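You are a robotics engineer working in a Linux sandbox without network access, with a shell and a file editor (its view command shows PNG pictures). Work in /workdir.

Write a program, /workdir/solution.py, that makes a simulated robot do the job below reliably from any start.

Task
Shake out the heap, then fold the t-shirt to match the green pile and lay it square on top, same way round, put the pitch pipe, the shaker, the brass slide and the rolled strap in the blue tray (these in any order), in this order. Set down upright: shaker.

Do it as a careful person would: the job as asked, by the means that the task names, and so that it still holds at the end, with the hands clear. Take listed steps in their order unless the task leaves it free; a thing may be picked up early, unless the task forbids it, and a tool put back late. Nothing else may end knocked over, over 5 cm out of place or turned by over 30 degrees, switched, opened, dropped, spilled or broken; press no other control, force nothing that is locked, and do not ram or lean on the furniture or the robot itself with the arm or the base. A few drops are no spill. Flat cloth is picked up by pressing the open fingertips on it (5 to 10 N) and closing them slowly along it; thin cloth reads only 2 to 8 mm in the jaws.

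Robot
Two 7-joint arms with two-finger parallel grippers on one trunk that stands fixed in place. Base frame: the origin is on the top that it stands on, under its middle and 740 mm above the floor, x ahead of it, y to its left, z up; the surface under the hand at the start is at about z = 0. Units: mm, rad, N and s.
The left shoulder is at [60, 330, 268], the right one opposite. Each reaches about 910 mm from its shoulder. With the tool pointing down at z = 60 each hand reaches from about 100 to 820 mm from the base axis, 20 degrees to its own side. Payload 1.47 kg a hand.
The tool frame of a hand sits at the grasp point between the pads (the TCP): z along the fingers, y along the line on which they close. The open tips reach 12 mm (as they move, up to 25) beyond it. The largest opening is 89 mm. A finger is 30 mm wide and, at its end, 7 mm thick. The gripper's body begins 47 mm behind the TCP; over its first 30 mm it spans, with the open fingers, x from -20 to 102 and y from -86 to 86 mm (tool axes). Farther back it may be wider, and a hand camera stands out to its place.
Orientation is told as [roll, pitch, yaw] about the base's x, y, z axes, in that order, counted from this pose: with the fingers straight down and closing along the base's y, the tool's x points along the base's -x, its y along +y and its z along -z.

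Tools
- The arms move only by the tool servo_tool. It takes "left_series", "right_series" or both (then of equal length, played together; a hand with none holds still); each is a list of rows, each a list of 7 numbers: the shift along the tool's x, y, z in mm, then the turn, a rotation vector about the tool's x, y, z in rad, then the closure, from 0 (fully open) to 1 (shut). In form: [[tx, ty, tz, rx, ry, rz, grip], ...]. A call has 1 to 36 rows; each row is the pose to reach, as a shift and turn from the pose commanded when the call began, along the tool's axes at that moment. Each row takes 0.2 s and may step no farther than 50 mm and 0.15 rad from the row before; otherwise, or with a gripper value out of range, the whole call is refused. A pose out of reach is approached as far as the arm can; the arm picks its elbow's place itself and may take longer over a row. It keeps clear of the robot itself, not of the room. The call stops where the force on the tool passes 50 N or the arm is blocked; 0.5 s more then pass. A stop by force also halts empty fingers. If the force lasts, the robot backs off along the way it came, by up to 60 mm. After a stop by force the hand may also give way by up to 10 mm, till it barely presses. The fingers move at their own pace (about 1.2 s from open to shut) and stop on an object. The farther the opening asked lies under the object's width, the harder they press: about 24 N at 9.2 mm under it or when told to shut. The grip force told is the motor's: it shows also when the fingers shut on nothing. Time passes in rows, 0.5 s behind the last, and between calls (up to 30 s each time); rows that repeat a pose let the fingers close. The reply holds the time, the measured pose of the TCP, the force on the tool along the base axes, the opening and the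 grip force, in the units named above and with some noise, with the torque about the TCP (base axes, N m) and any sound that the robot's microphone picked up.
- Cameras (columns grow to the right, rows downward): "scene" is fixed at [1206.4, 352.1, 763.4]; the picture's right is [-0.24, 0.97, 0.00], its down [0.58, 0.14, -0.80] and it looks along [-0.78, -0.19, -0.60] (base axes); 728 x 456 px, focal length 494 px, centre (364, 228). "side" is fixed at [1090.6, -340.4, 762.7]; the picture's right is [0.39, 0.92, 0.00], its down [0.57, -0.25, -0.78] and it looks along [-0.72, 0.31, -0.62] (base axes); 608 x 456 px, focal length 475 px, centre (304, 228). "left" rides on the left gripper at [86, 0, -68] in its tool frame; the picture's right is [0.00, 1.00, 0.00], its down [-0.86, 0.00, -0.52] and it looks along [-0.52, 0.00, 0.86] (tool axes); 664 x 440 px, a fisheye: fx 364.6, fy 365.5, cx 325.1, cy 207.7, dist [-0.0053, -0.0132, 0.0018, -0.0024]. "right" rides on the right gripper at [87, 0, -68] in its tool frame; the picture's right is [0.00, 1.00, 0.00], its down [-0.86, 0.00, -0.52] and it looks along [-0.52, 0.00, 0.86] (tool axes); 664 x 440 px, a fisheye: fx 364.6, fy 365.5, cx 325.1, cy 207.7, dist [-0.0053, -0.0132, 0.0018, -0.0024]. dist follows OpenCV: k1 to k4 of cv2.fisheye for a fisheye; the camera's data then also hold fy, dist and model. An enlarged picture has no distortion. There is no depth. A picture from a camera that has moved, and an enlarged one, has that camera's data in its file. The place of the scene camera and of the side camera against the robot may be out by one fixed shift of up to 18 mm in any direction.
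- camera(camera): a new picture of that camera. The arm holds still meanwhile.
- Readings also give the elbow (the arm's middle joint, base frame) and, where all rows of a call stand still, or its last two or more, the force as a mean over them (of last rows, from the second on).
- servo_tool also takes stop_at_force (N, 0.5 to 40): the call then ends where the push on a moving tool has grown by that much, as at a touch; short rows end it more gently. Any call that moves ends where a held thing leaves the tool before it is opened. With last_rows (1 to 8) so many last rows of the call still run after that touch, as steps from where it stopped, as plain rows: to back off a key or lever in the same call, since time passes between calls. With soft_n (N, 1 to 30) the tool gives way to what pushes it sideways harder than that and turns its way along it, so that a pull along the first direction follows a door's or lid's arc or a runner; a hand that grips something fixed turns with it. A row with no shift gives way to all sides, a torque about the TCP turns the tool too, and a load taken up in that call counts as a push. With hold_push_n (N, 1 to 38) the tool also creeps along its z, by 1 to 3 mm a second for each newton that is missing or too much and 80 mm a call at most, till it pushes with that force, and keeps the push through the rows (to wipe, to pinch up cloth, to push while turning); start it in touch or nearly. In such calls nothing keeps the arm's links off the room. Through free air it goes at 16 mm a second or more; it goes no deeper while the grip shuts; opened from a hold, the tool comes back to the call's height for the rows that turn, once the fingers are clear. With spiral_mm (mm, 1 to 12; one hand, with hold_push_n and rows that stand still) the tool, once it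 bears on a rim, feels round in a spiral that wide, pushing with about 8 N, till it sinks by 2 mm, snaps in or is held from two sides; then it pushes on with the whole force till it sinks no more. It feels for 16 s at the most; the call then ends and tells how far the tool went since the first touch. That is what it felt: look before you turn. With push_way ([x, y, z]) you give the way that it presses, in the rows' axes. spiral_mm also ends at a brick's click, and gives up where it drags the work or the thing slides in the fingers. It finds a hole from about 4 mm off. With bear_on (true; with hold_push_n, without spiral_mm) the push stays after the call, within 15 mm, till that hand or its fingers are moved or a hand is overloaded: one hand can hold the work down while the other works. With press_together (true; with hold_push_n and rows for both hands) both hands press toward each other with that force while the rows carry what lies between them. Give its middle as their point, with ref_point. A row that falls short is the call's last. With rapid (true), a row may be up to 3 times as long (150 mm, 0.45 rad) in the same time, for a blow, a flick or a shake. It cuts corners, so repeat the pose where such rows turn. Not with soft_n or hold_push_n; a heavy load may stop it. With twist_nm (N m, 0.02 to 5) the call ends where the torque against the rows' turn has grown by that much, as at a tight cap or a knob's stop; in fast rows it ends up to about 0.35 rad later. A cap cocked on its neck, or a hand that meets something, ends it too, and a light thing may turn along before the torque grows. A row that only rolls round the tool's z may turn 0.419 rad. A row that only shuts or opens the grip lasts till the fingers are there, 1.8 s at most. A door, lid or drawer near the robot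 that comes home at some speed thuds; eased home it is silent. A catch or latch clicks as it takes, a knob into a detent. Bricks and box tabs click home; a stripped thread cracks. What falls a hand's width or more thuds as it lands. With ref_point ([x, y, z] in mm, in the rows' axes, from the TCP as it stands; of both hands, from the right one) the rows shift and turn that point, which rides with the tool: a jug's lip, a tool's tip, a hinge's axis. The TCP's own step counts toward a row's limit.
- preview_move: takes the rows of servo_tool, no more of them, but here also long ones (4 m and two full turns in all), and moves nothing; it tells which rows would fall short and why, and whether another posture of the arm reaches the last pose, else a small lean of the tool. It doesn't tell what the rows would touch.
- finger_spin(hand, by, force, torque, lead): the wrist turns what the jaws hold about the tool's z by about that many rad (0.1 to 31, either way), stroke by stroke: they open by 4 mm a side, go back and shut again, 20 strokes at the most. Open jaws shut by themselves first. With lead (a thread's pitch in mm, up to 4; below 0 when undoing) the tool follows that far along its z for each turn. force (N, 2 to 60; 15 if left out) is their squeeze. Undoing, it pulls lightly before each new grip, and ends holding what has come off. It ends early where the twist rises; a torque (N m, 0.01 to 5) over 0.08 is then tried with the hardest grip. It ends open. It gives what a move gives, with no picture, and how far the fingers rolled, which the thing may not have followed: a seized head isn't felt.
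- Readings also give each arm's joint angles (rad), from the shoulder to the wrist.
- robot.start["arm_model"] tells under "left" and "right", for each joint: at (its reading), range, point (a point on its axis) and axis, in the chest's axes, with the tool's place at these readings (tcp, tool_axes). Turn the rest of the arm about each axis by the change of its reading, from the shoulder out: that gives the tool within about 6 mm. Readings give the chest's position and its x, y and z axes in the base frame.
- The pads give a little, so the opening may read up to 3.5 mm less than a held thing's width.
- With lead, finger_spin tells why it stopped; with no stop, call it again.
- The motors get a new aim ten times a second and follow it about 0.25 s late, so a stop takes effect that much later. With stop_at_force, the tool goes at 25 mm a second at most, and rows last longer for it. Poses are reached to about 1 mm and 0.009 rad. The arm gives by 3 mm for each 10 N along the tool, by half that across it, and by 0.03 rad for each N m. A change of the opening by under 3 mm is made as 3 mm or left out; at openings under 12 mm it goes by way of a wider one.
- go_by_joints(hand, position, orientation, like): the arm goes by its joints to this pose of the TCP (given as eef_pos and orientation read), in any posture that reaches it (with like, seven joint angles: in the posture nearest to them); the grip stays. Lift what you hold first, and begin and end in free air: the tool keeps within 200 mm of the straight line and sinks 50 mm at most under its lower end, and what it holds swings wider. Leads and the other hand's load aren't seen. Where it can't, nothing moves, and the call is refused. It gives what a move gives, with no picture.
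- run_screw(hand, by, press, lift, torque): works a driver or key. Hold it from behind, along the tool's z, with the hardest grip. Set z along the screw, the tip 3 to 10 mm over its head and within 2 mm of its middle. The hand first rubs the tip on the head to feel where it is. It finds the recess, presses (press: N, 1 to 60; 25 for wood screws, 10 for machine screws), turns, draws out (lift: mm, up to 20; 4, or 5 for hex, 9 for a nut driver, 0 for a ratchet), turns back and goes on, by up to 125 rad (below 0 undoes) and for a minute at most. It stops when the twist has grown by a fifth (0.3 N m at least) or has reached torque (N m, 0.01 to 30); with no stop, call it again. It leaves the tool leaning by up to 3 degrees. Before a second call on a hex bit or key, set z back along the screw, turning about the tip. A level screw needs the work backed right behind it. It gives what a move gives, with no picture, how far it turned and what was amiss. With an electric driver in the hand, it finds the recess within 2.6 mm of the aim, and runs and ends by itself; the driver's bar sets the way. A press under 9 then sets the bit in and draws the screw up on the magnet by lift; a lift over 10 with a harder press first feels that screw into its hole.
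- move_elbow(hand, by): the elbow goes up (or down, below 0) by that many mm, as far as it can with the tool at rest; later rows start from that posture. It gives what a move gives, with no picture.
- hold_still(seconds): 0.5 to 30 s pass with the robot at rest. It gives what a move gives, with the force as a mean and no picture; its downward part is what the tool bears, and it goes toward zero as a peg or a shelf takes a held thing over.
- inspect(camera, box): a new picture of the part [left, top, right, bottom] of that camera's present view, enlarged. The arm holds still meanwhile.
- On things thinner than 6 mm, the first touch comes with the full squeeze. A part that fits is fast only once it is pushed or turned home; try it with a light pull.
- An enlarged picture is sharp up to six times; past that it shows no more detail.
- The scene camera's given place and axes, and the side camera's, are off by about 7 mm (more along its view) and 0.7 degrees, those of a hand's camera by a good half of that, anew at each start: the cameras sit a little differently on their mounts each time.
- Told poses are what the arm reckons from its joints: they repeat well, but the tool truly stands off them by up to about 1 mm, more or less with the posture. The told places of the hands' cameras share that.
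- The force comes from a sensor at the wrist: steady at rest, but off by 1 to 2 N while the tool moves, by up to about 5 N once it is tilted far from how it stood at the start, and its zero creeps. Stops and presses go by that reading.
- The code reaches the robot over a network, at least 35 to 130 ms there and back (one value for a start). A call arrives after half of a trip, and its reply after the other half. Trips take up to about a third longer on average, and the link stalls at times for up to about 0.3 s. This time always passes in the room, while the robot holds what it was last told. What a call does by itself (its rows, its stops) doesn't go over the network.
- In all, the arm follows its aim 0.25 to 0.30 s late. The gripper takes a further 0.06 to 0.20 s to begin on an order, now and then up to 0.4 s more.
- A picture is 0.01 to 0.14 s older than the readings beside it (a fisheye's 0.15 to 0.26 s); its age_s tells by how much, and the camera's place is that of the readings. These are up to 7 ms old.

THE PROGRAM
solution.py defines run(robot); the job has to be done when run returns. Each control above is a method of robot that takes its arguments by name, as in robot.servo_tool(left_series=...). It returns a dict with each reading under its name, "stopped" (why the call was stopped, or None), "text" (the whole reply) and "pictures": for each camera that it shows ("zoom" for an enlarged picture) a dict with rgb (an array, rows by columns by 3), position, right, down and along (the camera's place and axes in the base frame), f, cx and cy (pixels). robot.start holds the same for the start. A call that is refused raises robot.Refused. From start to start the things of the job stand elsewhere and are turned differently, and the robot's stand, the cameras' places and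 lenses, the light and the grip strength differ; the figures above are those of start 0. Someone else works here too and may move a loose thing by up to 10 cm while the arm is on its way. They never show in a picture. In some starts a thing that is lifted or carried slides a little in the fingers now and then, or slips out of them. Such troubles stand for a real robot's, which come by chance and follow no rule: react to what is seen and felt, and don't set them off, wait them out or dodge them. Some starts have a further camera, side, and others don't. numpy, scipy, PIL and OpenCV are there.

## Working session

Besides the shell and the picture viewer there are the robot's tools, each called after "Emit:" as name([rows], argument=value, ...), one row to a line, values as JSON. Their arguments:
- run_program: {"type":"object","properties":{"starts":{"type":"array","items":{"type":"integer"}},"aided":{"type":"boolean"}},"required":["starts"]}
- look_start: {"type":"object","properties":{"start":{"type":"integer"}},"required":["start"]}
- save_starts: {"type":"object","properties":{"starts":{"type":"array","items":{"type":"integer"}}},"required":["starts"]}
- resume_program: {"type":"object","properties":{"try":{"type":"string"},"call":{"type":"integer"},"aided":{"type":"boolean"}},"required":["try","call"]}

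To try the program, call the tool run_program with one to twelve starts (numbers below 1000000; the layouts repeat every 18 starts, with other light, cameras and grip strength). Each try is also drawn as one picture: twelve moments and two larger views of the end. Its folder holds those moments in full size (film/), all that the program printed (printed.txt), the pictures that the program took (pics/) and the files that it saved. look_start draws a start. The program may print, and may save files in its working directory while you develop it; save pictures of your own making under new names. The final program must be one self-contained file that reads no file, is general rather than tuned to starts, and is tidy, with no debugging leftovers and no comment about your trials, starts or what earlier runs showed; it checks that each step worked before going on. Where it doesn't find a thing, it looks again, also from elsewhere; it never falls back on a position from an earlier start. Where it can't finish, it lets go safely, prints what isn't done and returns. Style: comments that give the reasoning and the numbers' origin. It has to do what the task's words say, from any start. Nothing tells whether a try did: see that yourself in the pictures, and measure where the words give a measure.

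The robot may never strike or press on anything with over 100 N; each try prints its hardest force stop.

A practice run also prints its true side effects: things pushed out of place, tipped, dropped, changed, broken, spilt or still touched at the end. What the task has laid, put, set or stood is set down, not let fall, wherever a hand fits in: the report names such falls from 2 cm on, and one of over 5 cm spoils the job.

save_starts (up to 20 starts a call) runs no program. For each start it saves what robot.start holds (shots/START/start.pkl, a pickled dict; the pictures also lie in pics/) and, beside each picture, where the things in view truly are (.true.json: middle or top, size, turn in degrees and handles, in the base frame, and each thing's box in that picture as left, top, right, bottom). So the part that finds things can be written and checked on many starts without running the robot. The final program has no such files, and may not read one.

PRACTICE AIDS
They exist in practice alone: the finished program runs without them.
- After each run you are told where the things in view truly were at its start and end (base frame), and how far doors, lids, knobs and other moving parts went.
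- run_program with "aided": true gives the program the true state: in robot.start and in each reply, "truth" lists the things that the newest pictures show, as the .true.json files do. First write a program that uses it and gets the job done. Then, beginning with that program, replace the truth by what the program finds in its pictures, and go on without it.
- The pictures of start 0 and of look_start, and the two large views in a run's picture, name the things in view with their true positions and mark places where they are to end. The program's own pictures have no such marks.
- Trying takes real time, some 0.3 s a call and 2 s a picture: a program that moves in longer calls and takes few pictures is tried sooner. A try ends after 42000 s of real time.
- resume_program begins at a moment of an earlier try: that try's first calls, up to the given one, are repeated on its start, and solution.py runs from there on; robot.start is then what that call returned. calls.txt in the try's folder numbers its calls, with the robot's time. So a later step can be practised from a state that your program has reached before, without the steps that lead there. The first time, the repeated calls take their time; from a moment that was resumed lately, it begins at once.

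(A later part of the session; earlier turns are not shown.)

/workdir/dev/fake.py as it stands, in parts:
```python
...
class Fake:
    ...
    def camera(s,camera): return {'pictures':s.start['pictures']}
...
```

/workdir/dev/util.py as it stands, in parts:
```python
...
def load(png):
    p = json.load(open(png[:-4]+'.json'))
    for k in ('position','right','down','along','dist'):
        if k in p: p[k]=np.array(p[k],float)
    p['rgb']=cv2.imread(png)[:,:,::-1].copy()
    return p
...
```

```bash
cd /workdir && ls -la . dev runs && cat dev/base.py
```

```text
.:
total 52
drwxr-xr-x  8 agent agent  4096 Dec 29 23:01 .
drwxr-xr-x 22 root  root   4096 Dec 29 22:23 ..
drwxr-xr-x  2 agent agent  4096 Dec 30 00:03 dev
drwxr-xr-x  2 agent agent  4096 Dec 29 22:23 pics
drwxr-xr-x 19 agent agent  4096 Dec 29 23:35 runs
drwxr-xr-x 20 agent agent  4096 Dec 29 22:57 shots
-rw-r--r--  1 agent agent 19287 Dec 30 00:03 solution.py
drwxr-xr-x  3 agent agent  4096 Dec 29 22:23 start0
drwxr-xr-x  2 agent agent  4096 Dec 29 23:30 viz

dev:
total 60
drwxr-xr-x 2 agent agent 4096 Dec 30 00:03 .
drwxr-xr-x 8 agent agent 4096 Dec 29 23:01 ..
-rw-r--r-- 1 agent agent 7437 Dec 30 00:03 base.py
-rw-r--r-- 1 agent agent  886 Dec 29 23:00 e1.py
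-rw-r--r-- 1 agent agent 1657 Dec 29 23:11 e2.py
-rw-r--r-- 1 agent agent 4627 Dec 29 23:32 e3.py
-rw-r--r-- 1 agent agent 7416 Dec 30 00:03 e4.py
-rw-r--r-- 1 agent agent 1816 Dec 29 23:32 fake.py
-rw-r--r-- 1 agent agent  603 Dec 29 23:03 mont.py
-rw-r--r-- 1 agent agent 4434 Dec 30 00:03 see.py
-rw-r--r-- 1 agent agent  643 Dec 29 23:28 util.py

runs:
total 76
drwxr-xr-x 19 agent agent 4096 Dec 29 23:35 .
drwxr-xr-x  8 agent agent 4096 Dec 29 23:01 ..
drwxr-xr-x  4 agent agent 4096 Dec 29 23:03 002_start0
drwxr-xr-x  4 agent agent 4096 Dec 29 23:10 003_start0
drwxr-xr-x  4 agent agent 4096 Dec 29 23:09 003_start5
drwxr-xr-x  4 agent agent 4096 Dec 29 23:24 004_start0
drwxr-xr-x  4 agent agent 4096 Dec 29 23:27 004_start5
drwxr-xr-x  4 agent agent 4096 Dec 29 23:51 005_start0
drwxr-xr-x  4 agent agent 4096 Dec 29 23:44 005_start11
drwxr-xr-x  4 agent agent 4096 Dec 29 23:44 005_start12
drwxr-xr-x  4 agent agent 4096 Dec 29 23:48 005_start13
drwxr-xr-x  4 agent agent 4096 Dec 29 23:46 005_start14
drwxr-xr-x  4 agent agent 4096 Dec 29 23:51 005_start15
drwxr-xr-x  4 agent agent 4096 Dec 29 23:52 005_start25
drwxr-xr-x  4 agent agent 4096 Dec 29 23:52 005_start33
drwxr-xr-x  4 agent agent 4096 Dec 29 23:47 005_start5
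drwxr-xr-x  4 agent agent 4096 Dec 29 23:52 005_start51
drwxr-xr-x  4 agent agent 4096 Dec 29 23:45 005_start6
drwxr-xr-x  4 agent agent 4096 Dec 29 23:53 005_start7
import time, pickle
import numpy as np
import cv2
from scipy.spatial.transform import Rotation

DOWN = np.diag([-1.0, 1.0, -1.0])
HANDS = ("left", "right")
SHOULDER = {"left": np.array([60.0, 330.0]), "right": np.array([60.0, -330.0])}

def log(*a):
    with open('log.txt','a') as f: print(*a, file=f)

def tool_axes(a):
    """a = (lean x, lean y, yaw)"""
    return (Rotation.from_rotvec([a[1], -a[0], 0]) * Rotation.from_rotvec([0, 0, a[2]])).as_matrix() @ DOWN

def wrap(a):
    return (a + np.pi) % (2 * np.pi) - np.pi

def attitude(rpy):
    R = Rotation.from_euler("xyz", rpy).as_matrix() @ DOWN
    z = R[:, 2]
    lean = z[:2] / (np.hypot(*z[:2]) + 1e-9) * np.arccos(np.clip(-z[2], -1, 1))
    flat = Rotation.from_rotvec([-lean[1], lean[0], 0]).as_matrix() @ R @ DOWN
    return np.r_[lean, np.arctan2(flat[1, 0], flat[0, 0])]

def wrist_distance(h, p, lean):
    z = tool_axes([*lean, 0])[:, 2]
    w = np.asarray(p[:3]) - 247 * z - np.r_[SHOULDER[h], 268]
    along = w @ z
    return np.hypot(along, np.linalg.norm(w - along * z) - 76)

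def lean_for(h, p, way=None, limit=615):
    if way is None:
        way = np.asarray(p[:2]) - SHOULDER[h]
    way = np.asarray(way, float) / np.linalg.norm(way)
    ts = np.arange(0, 1.4, 0.02)
    z = np.c_[np.sin(ts)[:, None] * way, -np.cos(ts)]
    w = np.asarray(p[:3]) - 247 * z - np.r_[SHOULDER[h], 268]
    along = (w * z).sum(1)
    ds = np.hypot(along, np.linalg.norm(w - along[:, None] * z, axis=1) - 76)
    return way * ts[np.argmax(ds <= max(limit, ds.min()))]

class Bot:
    def __init__(self, robot):
        self.robot = robot
        self.last = robot.start
        self.aim = {}
        for h in HANDS:
            self.aim[h] = np.r_[self.last[h + "_eef_pos"], attitude(self.last[h + "_orientation"]), np.clip(1 - self.last[h + "_width"] / 89, 0, 1)]
            if self.aim[h][6] > 0.85: self.aim[h][6] = 1
            self.aim[h][5] = self.unwound(h)

    def unwound(self, h):
        q = self.last[h + "_joint angles"]
        sign = 1 if h == "right" else -1
        guess = sign * (q[0] + q[2] - q[4] - q[6]) - np.pi
        yaw = attitude(self.last[h + "_orientation"])[2]
        return guess + wrap(yaw - guess)

    def legal(self, h, xy, yaw):
        d = np.asarray(xy[:2]) - SHOULDER[h]
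        mid = np.arctan2(d[1], d[0]) - np.pi
        return mid + wrap(yaw - mid)

    def pos(self, h): return np.array(self.last[h + "_eef_pos"])
    def width(self, h): return self.last[h + "_width"]
    def force(self, h): return np.array(self.last[h + "_force"])

    def play(self, paths, **opts):
        n = len(next(iter(paths.values())))
        for k in range(0, n, 36):
            args = {}
            for h, path in paths.items():
                a = self.aim[h]
                R = tool_axes(a[3:6])
                rows = []
                for p in path[k:k + 36]:
                    rows.append([*(R.T @ (p[:3] - a[:3])), *Rotation.from_matrix(R.T @ tool_axes(p[3:6])).as_rotvec(), float(np.clip(p[6], 0, 1))])
                args[h + "_series"] = [[float(v) for v in r] for r in rows]
            t0 = self.last["t"]; w0 = time.time()
            self.last = self.robot.servo_tool(**args, **opts)
            note = [l for l in self.last["text"].split("\n") if not l.startswith(("left_", "right_", "t:", "chest")) and "joints allow" not in l]
            log(f"  t={self.last['t']:.1f} dt={self.last['t']-t0:.1f} wall={time.time()-w0:.0f} n={len(args[h + '_series'])}", opts or "", *[f"{h[0]}:{self.last[h+'_eef_pos']} e={np.linalg.norm(self.pos(h)-path[k:k+36][-1][:3]):.0f} F{self.last[h+'_force']} w={self.width(h)}" for h, path in paths.items()], *note)
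            for h, path in paths.items():
                self.aim[h] = np.array(path[k:k + 36][-1], float)
                err = np.linalg.norm(self.pos(h) - self.aim[h][:3])
                if self.last["stopped"] or "hold_push_n" in opts or err > 8:
                    self.sync(h)
            if self.last["stopped"]:
                break
        return self.last

    def sync(self, h):
        a = self.aim[h]
        a[:3] = self.pos(h)
        a[3:6] += wrap(attitude(self.last[h + "_orientation"]) - a[3:6])

    def pose(self, h, p=None, yaw=None, lean=None, grip=None, z=None, by=None, base=None):
        a = (self.aim[h] if base is None else base).copy()
        if p is not None: a[:len(p)] = p
        if z is not None: a[2] = z
        if by is not None: a[:3] += by
        if lean is not None: a[3:5] = lean_for(h, a) if isinstance(lean, str) else lean
        if yaw is not None: a[5] = self.legal(h, a, yaw)
        if grip is not None: a[6] = grip
        return a

    def lines(self, goals, step=45.0, turn=0.14, rows=1):
        goals = {h: np.atleast_2d(g) for h, g in goals.items()}
        paths = {h: [] for h in goals}
        at = {h: self.aim[h].copy() for h in goals}
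        for i in range(len(next(iter(goals.values())))):
            n = rows
            for h, g in goals.items():
                d = g[i] - at[h]
                n = max(n, int(np.ceil(np.linalg.norm(d[:3]) / step)), int(np.ceil((np.hypot(d[3], d[4]) * 0.5 + np.linalg.norm(d[3:6])) / turn / (1.0 if abs(d[5]) > 0.02 else 1.5))))
            for h, g in goals.items():
                paths[h] += [at[h] + (g[i] - at[h]) * (k + 1) / n for k in range(n)]
                at[h] = g[i]
        return paths

    def go(self, goals, step=45.0, turn=0.14, rows=1, **opts):
        return self.play(self.lines(goals, step, turn, rows), **opts)

    def fast(self, goals):
        return self.go(goals, step=110, turn=0.35, rapid=True)

    def move(self, h, step=45.0, rows=1, opts={}, **kw):
        return self.go({h: self.pose(h, **kw)}, step=step, rows=rows, **opts)

    def cam(self, c):
        r = self.robot.camera(camera=c)
        t = thing(r, 'green t-shirt')
        if t: log('  TRUTH', c, t.get('own_corners'), t.get('neck'), t.get('top_z'), t.get('lies_open'))
        return r["pictures"][c]

    def zoom(self, c, box):
        r = self.robot.inspect(camera=c, box=[int(v) for v in box])
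        return r["pictures"]["zoom"]

def project(pic, pts):
    d = np.asarray(pts, float) - pic["position"]
    x, y, z = d @ pic["right"], d @ pic["down"], d @ pic["along"]
    if pic.get("model") == "fisheye":
        r = np.hypot(x, y) + 1e-9
        t = np.arctan2(r, z)
        k = pic["dist"]
        s = t * (1 + k[0] * t**2 + k[1] * t**4 + k[2] * t**6 + k[3] * t**8) / r
    else:
        s = 1 / np.maximum(z, 1e-6)
    return np.stack([pic["cx"] + pic["f"] * x * s, pic["cy"] + pic.get("fy", pic["f"]) * y * s], -1)

def rays(pic, uv):
    uv = np.asarray(uv, float)
    x = (uv[..., 0] - pic["cx"]) / pic["f"]
    y = (uv[..., 1] - pic["cy"]) / pic.get("fy", pic["f"])
    z = np.ones_like(x)
    if pic.get("model") == "fisheye":
        r = np.hypot(x, y) + 1e-9
        t, k = r.copy(), pic["dist"]
        for _ in range(6):
            t = r / (1 + k[0] * t**2 + k[1] * t**4 + k[2] * t**6 + k[3] * t**8)
        x, y, z = x * np.sin(t) / r, y * np.sin(t) / r, np.cos(t)
    d = x[..., None] * pic["right"] + y[..., None] * pic["down"] + z[..., None] * pic["along"]
    return d / np.linalg.norm(d, axis=-1, keepdims=True)

def on_level(pic, uv, z=0.0):
    d = rays(pic, uv)
    return pic["position"] + d * ((z - pic["position"][2]) / d[..., 2])[..., None]

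def thing(reply, name):
    for t in reply.get("truth") or []:
        if t["name"] == name: return t
```

```bash
cd /workdir && cat dev/see.py && cat dev/e4.py && cat dev/fake.py dev/util.py dev/mont.py
```

```text
def unit(v):
    return np.asarray(v, float) / (np.linalg.norm(v) + 1e-9)

def perp(v):
    return np.array([-v[1], v[0]])

def heading(v):
    return np.arctan2(v[1], v[0])

class Plan:
    """A picture redrawn from straight above on the level z; rows go along x, columns along y."""
    def __init__(self, pic, z=4.0, box=(60, 780, -850, 850), mm=2.0):
        self.origin, self.mm = np.array([box[0], box[2]], float), mm
        x, y = np.meshgrid(np.arange(box[0], box[1], mm), np.arange(box[2], box[3], mm), indexing="ij")
        self.xy = np.stack([x, y], -1)
        uv = project(pic, np.dstack([x, y, np.full_like(x, z)])).astype(np.float32)
        self.rgb = cv2.remap(cv2.GaussianBlur(pic["rgb"], (0, 0), 0.7), uv[..., 0], uv[..., 1], cv2.INTER_LINEAR)
        r, g, b = self.rgb.astype(np.float32).transpose(2, 0, 1)
        self.green = (g > 1.05 * r + 2) & (g > 1.2 * b + 2)

    def cell(self, xy):
        return (np.asarray(xy)[..., ::-1] - self.origin[::-1]) / self.mm

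    def fill(self, poly):
        m = np.zeros(self.green.shape, np.uint8)
        cv2.fillPoly(m, [np.round(self.cell(poly)).astype(np.int32)], 1)
        return m > 0

    def outlines(self, mask, least=3000):
        m = cv2.morphologyEx(mask.astype(np.uint8), cv2.MORPH_OPEN, np.ones((3, 3), np.uint8))
        m = cv2.morphologyEx(m, cv2.MORPH_CLOSE, np.ones((3, 3), np.uint8))
        found = [c[:, 0, ::-1] * self.mm + self.origin for c in cv2.findContours(m, cv2.RETR_EXTERNAL, cv2.CHAIN_APPROX_NONE)[0]]
        return sorted([resample(c) for c in found if len(c) > 3 and area(c) > least], key=area, reverse=True)

def area(poly):
    return cv2.contourArea(np.float32(poly))

def resample(poly, step=2.0):
    """Evenly spaced points, anticlockwise: the inside lies to the left."""
    if cv2.contourArea(np.float32(poly), True) < 0:
        poly = poly[::-1]
    p = np.vstack([poly, poly[:1]])
    s = np.r_[0, np.cumsum(np.linalg.norm(np.diff(p, axis=0), axis=1))]
    t = np.arange(0, s[-1], step)
    return np.c_[np.interp(t, s, p[:, 0]), np.interp(t, s, p[:, 1])]

def corners(c, arm=9, least=0.7):
    a, b = c - np.roll(c, arm, 0), np.roll(c, -arm, 0) - c
    turn = np.arctan2(a[:, 0] * b[:, 1] - a[:, 1] * b[:, 0], (a * b).sum(1))
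    peak = np.max([np.roll(turn, k) for k in range(-arm + 2, arm - 1)], 0)
    return [i for i in range(len(c)) if turn[i] >= peak[i] and turn[i] > least]

def straight_run(c, i, way, slack=5.0):
    n = len(c)
    for k in range(8, n // 2):
        seg = c[(i + way * np.arange(k + 1)) % n] - c[i]
        if np.abs(seg @ perp(unit(seg[-1]))).max() > slack:
            break
    return 2.0 * k

def corner_spot(c, i, along=20.0, inward=9.0):
    """Where to pinch at corner i, and the way of the edge from the corner."""
    way = max((1, -1), key=lambda w: straight_run(c, i, w))
    d = unit(c[(i + way * 20) % len(c)] - c[(i + way * 2) % len(c)])
    return c[i] + along * d + inward * way * perp(d), d

def bisector(c, i):
    return unit(unit(c[(i + 10) % len(c)] - c[i]) + unit(c[i - 10] - c[i]))

def far_tips(c):
    ids = corners(c)
    i, j = max(((i, j) for i in ids for j in ids), key=lambda k: np.linalg.norm(c[k[0]] - c[k[1]]) + 0.3 * (c[k[0], 1] - c[k[1], 1]))
    return i, j

def rect_fill(c):
    (_, _), (w, h), _ = cv2.minAreaRect(np.float32(c))
    return area(c) / (w * h)

def rect_corners(centre, axis, length, width):
    return np.array([centre + a * length / 2 * axis + b * width / 2 * perp(axis) for a, b in ((1, 1), (-1, 1), (-1, -1), (1, -1))])

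def box_of(c, near):
    """Smallest rectangle round c: centre, its axis nearest to the way `near`, length, width."""
    a = np.radians(cv2.minAreaRect(np.float32(c))[2])
    axis = max((np.array([np.cos(a + k * np.pi / 2), np.sin(a + k * np.pi / 2)]) for k in range(4)), key=lambda v: v @ near)
    u, v = c @ axis, c @ perp(axis)
    return (u.max() + u.min()) / 2 * axis + (v.max() + v.min()) / 2 * perp(axis), axis, np.ptp(u), np.ptp(v)

def sketch(name, plan, lines=(), points=()):
    k = plan.mm
    im = cv2.resize(plan.rgb[:, :, ::-1], None, fx=k, fy=k, interpolation=cv2.INTER_CUBIC)
    im = np.clip(im * 1.3, 0, 255).astype(np.uint8)
    for l in lines: cv2.polylines(im, [np.round((plan.cell(l) + .5) * k).astype(np.int32)], True, (0, 255, 255), 1)
    for p in points: cv2.circle(im, tuple(int(v) for v in (plan.cell(p) + .5) * k), 4, (0, 0, 255), -1)
    cv2.imwrite(name + '.jpg', im[::-1, ::-1])
import os, re
SIDE = {'left': 1, 'right': -1}
def other(h): return 'left' if h == 'right' else 'right'
def camera_yaw(d): return heading(-np.asarray(d))

def view_pose(b, h, xy, height=635):
    cam = np.array([xy[0], np.clip(xy[1], SHOULDER[h][1] - 280, SHOULDER[h][1] + 280)])
    return b.pose(h, p=[cam[0] - 56, cam[1], height - 94], yaw=np.pi, lean=[0.37, 0], grip=0)

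def park_pose(b, h):
    return b.pose(h, p=[330, SIDE[h] * 560, 380], lean=[0, 0], yaw=np.pi, grip=0)

def look(b, xy, height=635, h=None):
    h = h or ('left' if xy[1] > 0 else 'right')
    goal = {h: view_pose(b, h, xy, height), other(h): park_pose(b, other(h))}
    b.fast({k: [b.pose(k, z=max(b.aim[k][2], 170)), g, g] for k, g in goal.items()})
    return b.cam(h)

def shirt(b, pic, pile):
    plan = Plan(pic)
    cam = pic['position']
    foot = rect_corners(pile[0], pile[1], pile[2] + 14, pile[3] + 14)
    top = cam[:2] + (foot - cam[:2]) * (cam[2] - 4) / (cam[2] - 52)
    hide = plan.fill(cv2.convexHull(np.float32(np.vstack([foot, top])))[:, 0])
    return plan, plan.outlines(plan.green & ~hide)[0]

def pinch_pose(b, h, xy, d, w, lean=None):
    a = b.pose(h, p=[*xy, 25], yaw=camera_yaw(d), grip=1 - w / 89)
    a[3:5] = lean_for(h, a, way=d * np.sign(d @ (xy - SHOULDER[h])), limit=622) if lean is None else lean
    R = tool_axes(a[3:6])
    low = -np.sign(R[2, 0]) * R[:, 0] * min(1, abs(R[2, 0]) / 0.25)
    a[:3] = np.r_[xy + 6 * low[:2] * 0, 0.3 + 15 * abs(R[2, 0])] - 24.5 * R[:, 2]
    return a

def pinch(b, poses):
    go = {}
    for h in HANDS:
        if h in poses:
            a = poses[h]
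            high = b.pose(h, base=a, by=[0, 0, 150]); need = lean_for(h, high)
            if np.hypot(*need) > np.hypot(*a[3:5]): high[3:5] = need
            go[h] = [high, b.pose(h, base=a, by=[0, 0, 110])]
    b.fast(go)
    b.go({h: [b.pose(h, base=a, by=[0, 0, 30]), b.pose(h, base=a, by=[0, 0, 9]), a] for h, a in poses.items()})
    b.go({h: b.pose(h, base=a, grip=1) for h, a in poses.items()})
    for h in poses: b.cam(h)

def release(b, hands, by={}):
    b.go({h: b.pose(h, grip=0.6) for h in hands})
    b.go({h: [b.pose(h, by=[*by.get(h, [0, 0]), 25]), b.pose(h, by=[*by.get(h, [0, 0]), 90])] for h in hands})

def both(b, x, yc, half, z, lean=0.0):
    out = {}
    for h in HANDS:
        a = b.pose(h, p=[x, yc + SIDE[h] * half, z], yaw=SIDE[h] * np.pi / 2)
        a[3:5] = lean_for(h, a, limit=600)
        out[h] = a
    return out

def series(*ways): return {h: [w[h] for w in ways] for h in ways[0]}

VAR = {0: (0.45, 'plain'), 1: (0.0, 'shake'), 2: (0.25, 'drag'), 3: (0.45, 'fling'), 4: (0.45, 'shake'), 5: (0.7, 'drag'),
       6: (0.0, 'fling'), 7: (0.45, 'plain'), 10: (0.25, 'plain'), 11: (0.45, 'shake'), 12: (0.7, 'fling'), 16: (0.45, 'drag')}
def run(robot):
    b = Bot(robot)
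    n = int(re.search(r'start(\d+)', os.getcwd()).group(1))
    V = VAR[n]; log(n, V, time.strftime('%H:%M:%S'))
    b.fast({h: [view_pose(b, h, [400, SIDE[h] * 380])] * 2 for h in HANDS})
    pics = {h: b.cam(h) for h in HANDS}
    plan = Plan(pics['right'], z=30)
    blobs = plan.outlines(plan.green, 12000)[:2]
    pile_c, heap = sorted(blobs, key=rect_fill, reverse=True)
    log('fills', [rect_fill(c) for c in blobs])
    b.fast({'right': [view_pose(b, 'right', pile_c.mean(0) + [20, 0], 450)] * 2})
    pic = b.cam('right'); b.zoom('right', [170, 0, 480, 310])
    plan = Plan(pic, z=47)
    pile = box_of(min(plan.outlines(plan.green), key=lambda c: np.linalg.norm(c.mean(0) - pile_c.mean(0))), [1, 0])
    log('pile', pile)
    r = robot.camera(camera='left')
    left_edge = min(thing(r, k)['centre'][1] - 25 for k in ('shaker', 'rolled strap'))
    right_edge = rect_corners(*pile)[:, 1].max() + 20
    lane = min((left_edge + right_edge) / 2, left_edge - 270)
    log('lane', lane, left_edge, right_edge)
    b.fast({'right': [view_pose(b, 'right', heap.mean(0), 420)] * 2})
    plan, c = shirt(b, b.cam('right'), pile)
    far = c[:, 0].max()
    i, j = far_tips(c)
    L, R = corner_spot(c, i), corner_spot(c, j)
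    sketch('s0', plan, [c], [L[0], R[0], *c[corners(c)]])
    bis = bisector(c, i)
    def need(xy): return np.hypot(*lean_for('left', [*xy, 25], limit=622))
    if need(L[0]) > V[0] + 1e-3:
        to = L[0].copy()
        while need(to) > V[0] + 1e-3: to[1] += 5
        to[1] = max(to[1], L[0][1] + 40) + 15
        log('drag', to - L[0])
        pinch(b, {'right': pinch_pose(b, 'right', L[0], L[1], 28)})
        b.go({'right': [b.pose('right', by=[0, 20, 15]), b.pose('right', p=[*to, 34])]})
        release(b, ['right'])
        b.fast({'right': [view_pose(b, 'right', heap.mean(0) + [0, 40], 420)] * 2})
        tipL, tipR = c[i] + to - L[0], c[j]
        plan, c = shirt(b, b.cam('right'), pile)
        ids = corners(c)
        i, j = (min(ids, key=lambda k: np.linalg.norm(c[k] - t)) for t in (tipL, tipR))
        log('moved', c[i] - tipL, c[j] - tipR)
        L, R = corner_spot(c, i), corner_spot(c, j)
        bis = bisector(c, i)
    if need(L[0]) > 0.08:
        L = c[i] + 17 * bis, unit(c[i] - SHOULDER['left'])
    sketch('s1', plan, [c], [L[0], R[0]])
    pinch(b, {'left': pinch_pose(b, 'left', *L, 28), 'right': pinch_pose(b, 'right', *R, 28)})
    yc = np.clip(lane, -120, 170)
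    gap = np.linalg.norm(L[0] - R[0])
    up = {h: b.pose(h, by=[-25, 30 * SIDE[h] + 30, 130]) for h in HANDS}
    b.go(series(up, both(b, 520, yc, max(gap / 2 + 40, 190), 430)))
    b.go({h: b.pose(h, by=[0, SIDE[h] * 90, 0]) for h in HANDS}, step=5, stop_at_force=2.5)
    b.cam('scene')
    half = (b.aim['left'][1] - b.aim['right'][1]) / 2 - 4
    b.play(series(*[both(b, 520, yc, half, z) for z in (340, 430, 340, 430, 430)]), rapid=True)
    b.cam('scene')
    x0 = min(far - 40, 680)
    b.go(series(both(b, x0, lane, half, 360), both(b, x0 - 270, lane, half, 120), both(b, x0 - 350, lane, min(half, 215), 40)))
    release(b, HANDS)
    plan, c = shirt(b, look(b, [450, lane]), pile)
    i, j = np.argmax(c @ [1, 0.6]), np.argmax(c @ [1, -0.6])
    d = unit(c[i] - c[j])
    L, R = c[i] - 22 * d + 11 * perp(d), c[j] + 22 * d + 11 * perp(d)
    sketch('s2', plan, [c], [L, R]); log('hem', c[i], c[j], np.linalg.norm(c[i] - c[j]))
    pinch(b, {'left': pinch_pose(b, 'left', L, -d, 28), 'right': pinch_pose(b, 'right', R, d, 28)})
    half = np.linalg.norm(L - R) / 2 + 2
    xh = min(far - 25, 650)
    b.go(series(both(b, L[0] - 130, lane, half, 220), both(b, 330, lane, half, 480)))
    b.cam('scene'); b.cam('side')
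    if V[1] == 'shake':
        b.play(series(*[both(b, 330, lane, half, z) for z in (400, 490, 400, 490, 490)]), rapid=True)
        b.cam('scene'); b.cam('side')
    if V[1] == 'fling':
        b.go(series(both(b, 400, lane, half, 480)))
        b.play(series(*[both(b, x, lane, half, z) for x, z in ((300, 480), (210, 460), (230, 380), (330, 280), (430, 190), (530, 110), (xh - 40, 60), (xh, 38), (xh, 38))]), rapid=True)
    elif V[1] == 'drag':
        b.go(series(both(b, 190, lane, half, 450), both(b, 330, lane, half, 250), both(b, 460, lane, half, 90), both(b, xh, lane, half, 36)))
    else:
        b.go(series(both(b, 190, lane, half, 450), both(b, xh, lane, half, 36)))
    b.cam('scene')
    release(b, HANDS, {h: [10, 0] for h in HANDS})
    pic = look(b, [420, lane]); b.zoom('left' if lane > 0 else 'right', [150, 0, 500, 350])
    plan, c = shirt(b, pic, pile)
    sketch('s3', plan, [c])
    log('done', time.strftime('%H:%M:%S'))
"""A stand-in robot without physics, only to catch coding errors and over-long rows."""
import sys, pickle, json, glob, os, numpy as np, runpy
from scipy.spatial.transform import Rotation as Rot
D=np.diag([-1.,1,-1])
class Refused(Exception): pass
class Fake:
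    Refused=Refused
    def __init__(s,n):
        s.start=pickle.load(open(f'/workdir/shots/{n%18}/start.pkl','rb'))
        T=[]
        for f in glob.glob(f'/workdir/shots/{n%18}/pics/*.true.json'): T+=json.load(open(f))['things']
        s.start['truth']=T; s.st=dict(s.start); s.st['text']=''
    def servo_tool(s,**k):
        s.st=dict(s.st); lim=3 if k.get('rapid') else 1
        for h in ('left','right'):
            rows=k.get(h+'_series')
            if not rows: continue
            assert len(rows)<=36
            prev=np.zeros(7)
            for r in rows:
                r=np.array(r); assert np.linalg.norm(r[:3]-prev[:3])<=50*lim,(r,prev)
                assert (Rot.from_rotvec(r[3:6])*Rot.from_rotvec(prev[3:6]).inv()).magnitude()<=0.15*lim,(r,prev); prev=r
            R=Rot.from_euler('xyz',s.st[h+'_orientation']).as_matrix()@D
            s.st[h+'_eef_pos']=[float(v) for v in np.round(s.st[h+'_eef_pos']+R@r[:3],1)]
            s.st[h+'_orientation']=list(Rot.from_matrix(R@Rot.from_rotvec(r[3:6]).as_matrix()@D).as_euler('xyz'))
            s.st[h+'_width']=round(max(5,89*(1-r[6])),1); n=len(rows)
        s.st['t']+=0.2*n+0.6
        return s.st
    def camera(s,camera): return {'pictures':s.start['pictures']}
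    def inspect(s,camera,box): return {'pictures':{'zoom':s.start['pictures'][camera]}}
    def hold_still(s,seconds): return s.st
for n in map(int,sys.argv[1:]):
    os.makedirs(f'/tmp/fake/x_start{n}',exist_ok=True); os.chdir(f'/tmp/fake/x_start{n}')
    runpy.run_path('/workdir/solution.py')['run'](Fake(n))
import json, sys, glob, os
sys.path.insert(0,'/workdir/dev')
from base import *
def load(png):
    p = json.load(open(png[:-4]+'.json'))
    for k in ('position','right','down','along','dist'):
        if k in p: p[k]=np.array(p[k],float)
    p['rgb']=cv2.imread(png)[:,:,::-1].copy()
    return p
def ortho(pic, x0,x1,y0,y1, z=0, s=1.0):
    # rows: x from far (x1) to near (x0); cols: y from left (y1) to right (y0)
    X,Y=np.meshgrid(np.arange(x1,x0,-1/s),np.arange(y1,y0,-1/s),indexing='ij')
    uv=project(pic,np.stack([X,Y,np.full_like(X,z)],-1)).astype(np.float32)
    return cv2.remap(pic['rgb'],uv[...,0],uv[...,1],cv2.INTER_LINEAR)
import sys,cv2,numpy as np
# usage: mont.py out cols width files...
out,cols,w=sys.argv[1],int(sys.argv[2]),int(sys.argv[3])
ims=[]
for f in sys.argv[4:]:
    im=cv2.imread(f); im=cv2.resize(im,(w,int(im.shape[0]*w/im.shape[1])),interpolation=cv2.INTER_AREA)
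    cv2.putText(im,f.split('/')[-1][:-4],(3,14),0,0.5,(0,255,255),1); ims.append(im)
rows=[]
for i in range(0,len(ims),cols):
    r=ims[i:i+cols]; h=max(x.shape[0] for x in r)
    r=[cv2.copyMakeBorder(x,0,h-x.shape[0],0,0,0) for x in r]+[np.zeros((h,w,3),np.uint8)]*(cols-len(r))
    rows.append(np.hstack(r))
cv2.imwrite(out,np.vstack(rows))
```

```bash
cd /workdir && python3 - <<'E'
import json,glob
for f in sorted(glob.glob('shots/0/pics/*.true.json')):
    d=json.load(open(f)); print(f,[ (t['name'],list(t.keys())) for t in d['things']][:12])
E
ls runs/005_start0 runs/005_start0/pics | head -40; head -20 runs/005_start0/log.txt; timeout 300 python3 dev/fake.py 0 2>&1 | tail -5
```

```text
shots/0/pics/000_left.true.json [('green t-shirt', ['name', 'centre', 'corners', 'top_z', 'own_corners', 'lies_open', 'neck', 'box']), ('pitch pipe', ['name', 'centre', 'size', 'yaw', 'tilt', 'foot_top_z', 'box']), ('lesson box', ['name', 'top', 'size', 'yaw']), ('shaker', ['name', 'centre', 'size', 'yaw', 'tilt', 'foot_top_z', 'box']), ('brass slide', ['name', 'centre', 'size', 'yaw', 'tilt', 'foot_top_z', 'box']), ('rolled strap', ['name', 'centre', 'size', 'yaw', 'tilt', 'foot_top_z', 'box']), ('folded green t-shirt', ['name', 'centre', 'size', 'yaw', 'tilt', 'foot_top_z']), ('folded green t-shirt', ['name', 'centre', 'size', 'yaw', 'tilt', 'foot_top_z']), ('shirt board', ['name', 'centre', 'size', 'yaw', 'tilt', 'foot_top_z', 'box'])]
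shots/0/pics/000_right.true.json [('green t-shirt', ['name', 'centre', 'corners', 'top_z', 'own_corners', 'lies_open', 'neck', 'box']), ('pitch pipe', ['name', 'centre', 'size', 'yaw', 'tilt', 'foot_top_z', 'box']), ('lesson box', ['name', 'top', 'size', 'yaw']), ('shaker', ['name', 'centre', 'size', 'yaw', 'tilt', 'foot_top_z', 'box']), ('brass slide', ['name', 'centre', 'size', 'yaw', 'tilt', 'foot_top_z', 'box']), ('rolled strap', ['name', 'centre', 'size', 'yaw', 'tilt', 'foot_top_z', 'box']), ('folded green t-shirt', ['name', 'centre', 'size', 'yaw', 'tilt', 'foot_top_z', 'box']), ('folded green t-shirt', ['name', 'centre', 'size', 'yaw', 'tilt', 'foot_top_z', 'box']), ('shirt board', ['name', 'centre', 'size', 'yaw', 'tilt', 'foot_top_z', 'box'])]
shots/0/pics/000_scene.true.json [('green t-shirt', ['name', 'centre', 'corners', 'top_z', 'own_corners', 'lies_open', 'neck', 'box']), ('pitch pipe', ['name', 'centre', 'size', 'yaw', 'tilt', 'foot_top_z', 'box']), ('lesson box', ['name', 'top', 'size', 'yaw']), ('shaker', ['name', 'centre', 'size', 'yaw', 'tilt', 'foot_top_z', 'box']), ('brass slide', ['name', 'centre', 'size', 'yaw', 'tilt', 'foot_top_z', 'box']), ('rolled strap', ['name', 'centre', 'size', 'yaw', 'tilt', 'foot_top_z', 'box']), ('folded green t-shirt', ['name', 'centre', 'size', 'yaw', 'tilt', 'foot_top_z', 'box']), ('folded green t-shirt', ['name', 'centre', 'size', 'yaw', 'tilt', 'foot_top_z', 'box']), ('shirt board', ['name', 'centre', 'size', 'yaw', 'tilt', 'foot_top_z', 'box'])]
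shots/0/pics/000_side.true.json [('green t-shirt', ['name', 'centre', 'corners', 'top_z', 'own_corners', 'lies_open', 'neck', 'box']), ('pitch pipe', ['name', 'centre', 'size', 'yaw', 'tilt', 'foot_top_z', 'box']), ('lesson box', ['name', 'top', 'size', 'yaw']), ('shaker', ['name', 'centre', 'size', 'yaw', 'tilt', 'foot_top_z', 'box']), ('brass slide', ['name', 'centre', 'size', 'yaw', 'tilt', 'foot_top_z', 'box']), ('rolled strap', ['name', 'centre', 'size', 'yaw', 'tilt', 'foot_top_z', 'box']), ('folded green t-shirt', ['name', 'centre', 'size', 'yaw', 'tilt', 'foot_top_z', 'box']), ('folded green t-shirt', ['name', 'centre', 'size', 'yaw', 'tilt', 'foot_top_z', 'box']), ('shirt board', ['name', 'centre', 'size', 'yaw', 'tilt', 'foot_top_z', 'box'])]
runs/005_start0:
calls.txt
film
film.png
pics
printed.txt
solution.py

runs/005_start0/pics:
000_left.json
000_left.png
000_right.json
000_right.png
000_scene.json
000_scene.png
000_side.json
000_side.png
003_right.json
003_right.png
006_right.json
006_right.png
008_scene.json
008_scene.png
009_side.json
009_side.png
011_scene.json
011_scene.png
012_side.json
012_side.png
014_scene.json
014_scene.png
017_right.json
017_right.png
018_zoom.json
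018_zoom.png
019_scene.json
019_scene.png
    left_edge = min(thing(r, k)['centre'][1] - 25 for k in ('shaker', 'rolled strap'))
  File "/workdir/solution.py", line 350, in <genexpr>
    left_edge = min(thing(r, k)['centre'][1] - 25 for k in ('shaker', 'rolled strap'))
                    ~~~~~~~~~~~^^^^^^^^^^
TypeError: 'NoneType' object is not subscriptablehead: cannot open 'runs/005_start0/log.txt' for reading: No such file or directory
```

```bash
cd /workdir && python3 - <<'E'
s=open('dev/e4.py').read()
s=s.replace("    r = robot.camera(camera='left')\n","    r = robot.start\n")
open('dev/e4.py','w').write(s)
E
cat dev/base.py dev/see.py dev/e4.py > solution.py; for n in 0 1 2 3 5 7 12 16; do timeout 300 python3 dev/fake.py $n 2>&1 | tail -3; tail -1 /tmp/fake/x_start$n/log.txt; done
```

```text
    return plan, plan.outlines(plan.green & ~hide)[0]
                 ~~~~~~~~~~~~~~~~~~~~~~~~~~~~~~~~~^^^
IndexError: list index out of range
  t=27.6 dt=2.2 wall=0 n=8 {'rapid': True} l:[394.0, 71.0, 541.0] e=0 F[0.0, -0.1, -0.2] w=89.0 r:[330.0, -560.1, 380.0] e=0 F[0.2, 0.3, 0.1] w=89.0 
    return plan, plan.outlines(plan.green & ~hide)[0]
                 ~~~~~~~~~~~~~~~~~~~~~~~~~~~~~~~~~^^^
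IndexError: list index out of range
  t=28.4 dt=2.2 wall=0 n=8 {'rapid': True} l:[394.0, 50.0, 541.0] e=0 F[0.2, 0.1, 0.0] w=89.0 r:[330.0, -560.0, 380.0] e=0 F[0.0, 0.1, 0.0] w=89.0 
done 00:07:31
    return plan, plan.outlines(plan.green & ~hide)[0]
                 ~~~~~~~~~~~~~~~~~~~~~~~~~~~~~~~~~^^^
IndexError: list index out of range
  t=28.2 dt=2.2 wall=0 n=8 {'rapid': True} l:[394.0, 125.0, 541.0] e=0 F[0.0, 0.0, 0.2] w=89.0 r:[330.1, -560.0, 380.0] e=0 F[0.2, 0.3, 0.2] w=89.0 
    return plan, plan.outlines(plan.green & ~hide)[0]
                 ~~~~~~~~~~~~~~~~~~~~~~~~~~~~~~~~~^^^
IndexError: list index out of range
  t=27.8 dt=2.2 wall=0 n=8 {'rapid': True} l:[394.0, 50.0, 541.0] e=0 F[-0.1, 0.0, 0.0] w=89.0 r:[330.0, -560.0, 380.0] e=0 F[-0.1, -0.2, 0.1] w=89.0 
    pile_c, heap = sorted(blobs, key=rect_fill, reverse=True)
    ^^^^^^^^^^^^
ValueError: not enough values to unpack (expected 2, got 1)
  t=2.8 dt=2.8 wall=0 n=11 {'rapid': True} l:[344.0, 380.0, 541.0] e=0 F[-0.3, -0.1, -0.1] w=89.0 r:[344.0, -380.0, 541.0] e=0 F[-0.1, 0.3, 0.2] w=89.0 
AssertionError: (array([-2.88657986e-15,  1.30000000e+01,  4.20000000e+02,  0.00000000e+00,
        0.00000000e+00, -9.99200722e-16,  1.00000000e+00]), array([ 2.88657986e-14, -1.30000000e+02,  3.70000000e+02,  0.00000000e+00,
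        0.00000000e+00,  0.00000000e+00,  1.00000000e+00]))
  t=37.8 dt=1.0 wall=0 n=2  l:[400.0, 57.3, 480.0] e=0 F[0.1, 0.0, 0.0] w=5 r:[400.0, -73.4, 480.0] e=0 F[0.0, 0.0, 0.1] w=5 
    pile_c, heap = sorted(blobs, key=rect_fill, reverse=True)
    ^^^^^^^^^^^^
ValueError: not enough values to unpack (expected 2, got 1)
  t=2.8 dt=2.8 wall=0 n=11 {'rapid': True} l:[344.0, 380.0, 541.0] e=0 F[0.0, 0.0, 0.0] w=89.0 r:[344.0, -380.0, 541.0] e=0 F[0.0, 0.1, 0.2] w=89.0 
```

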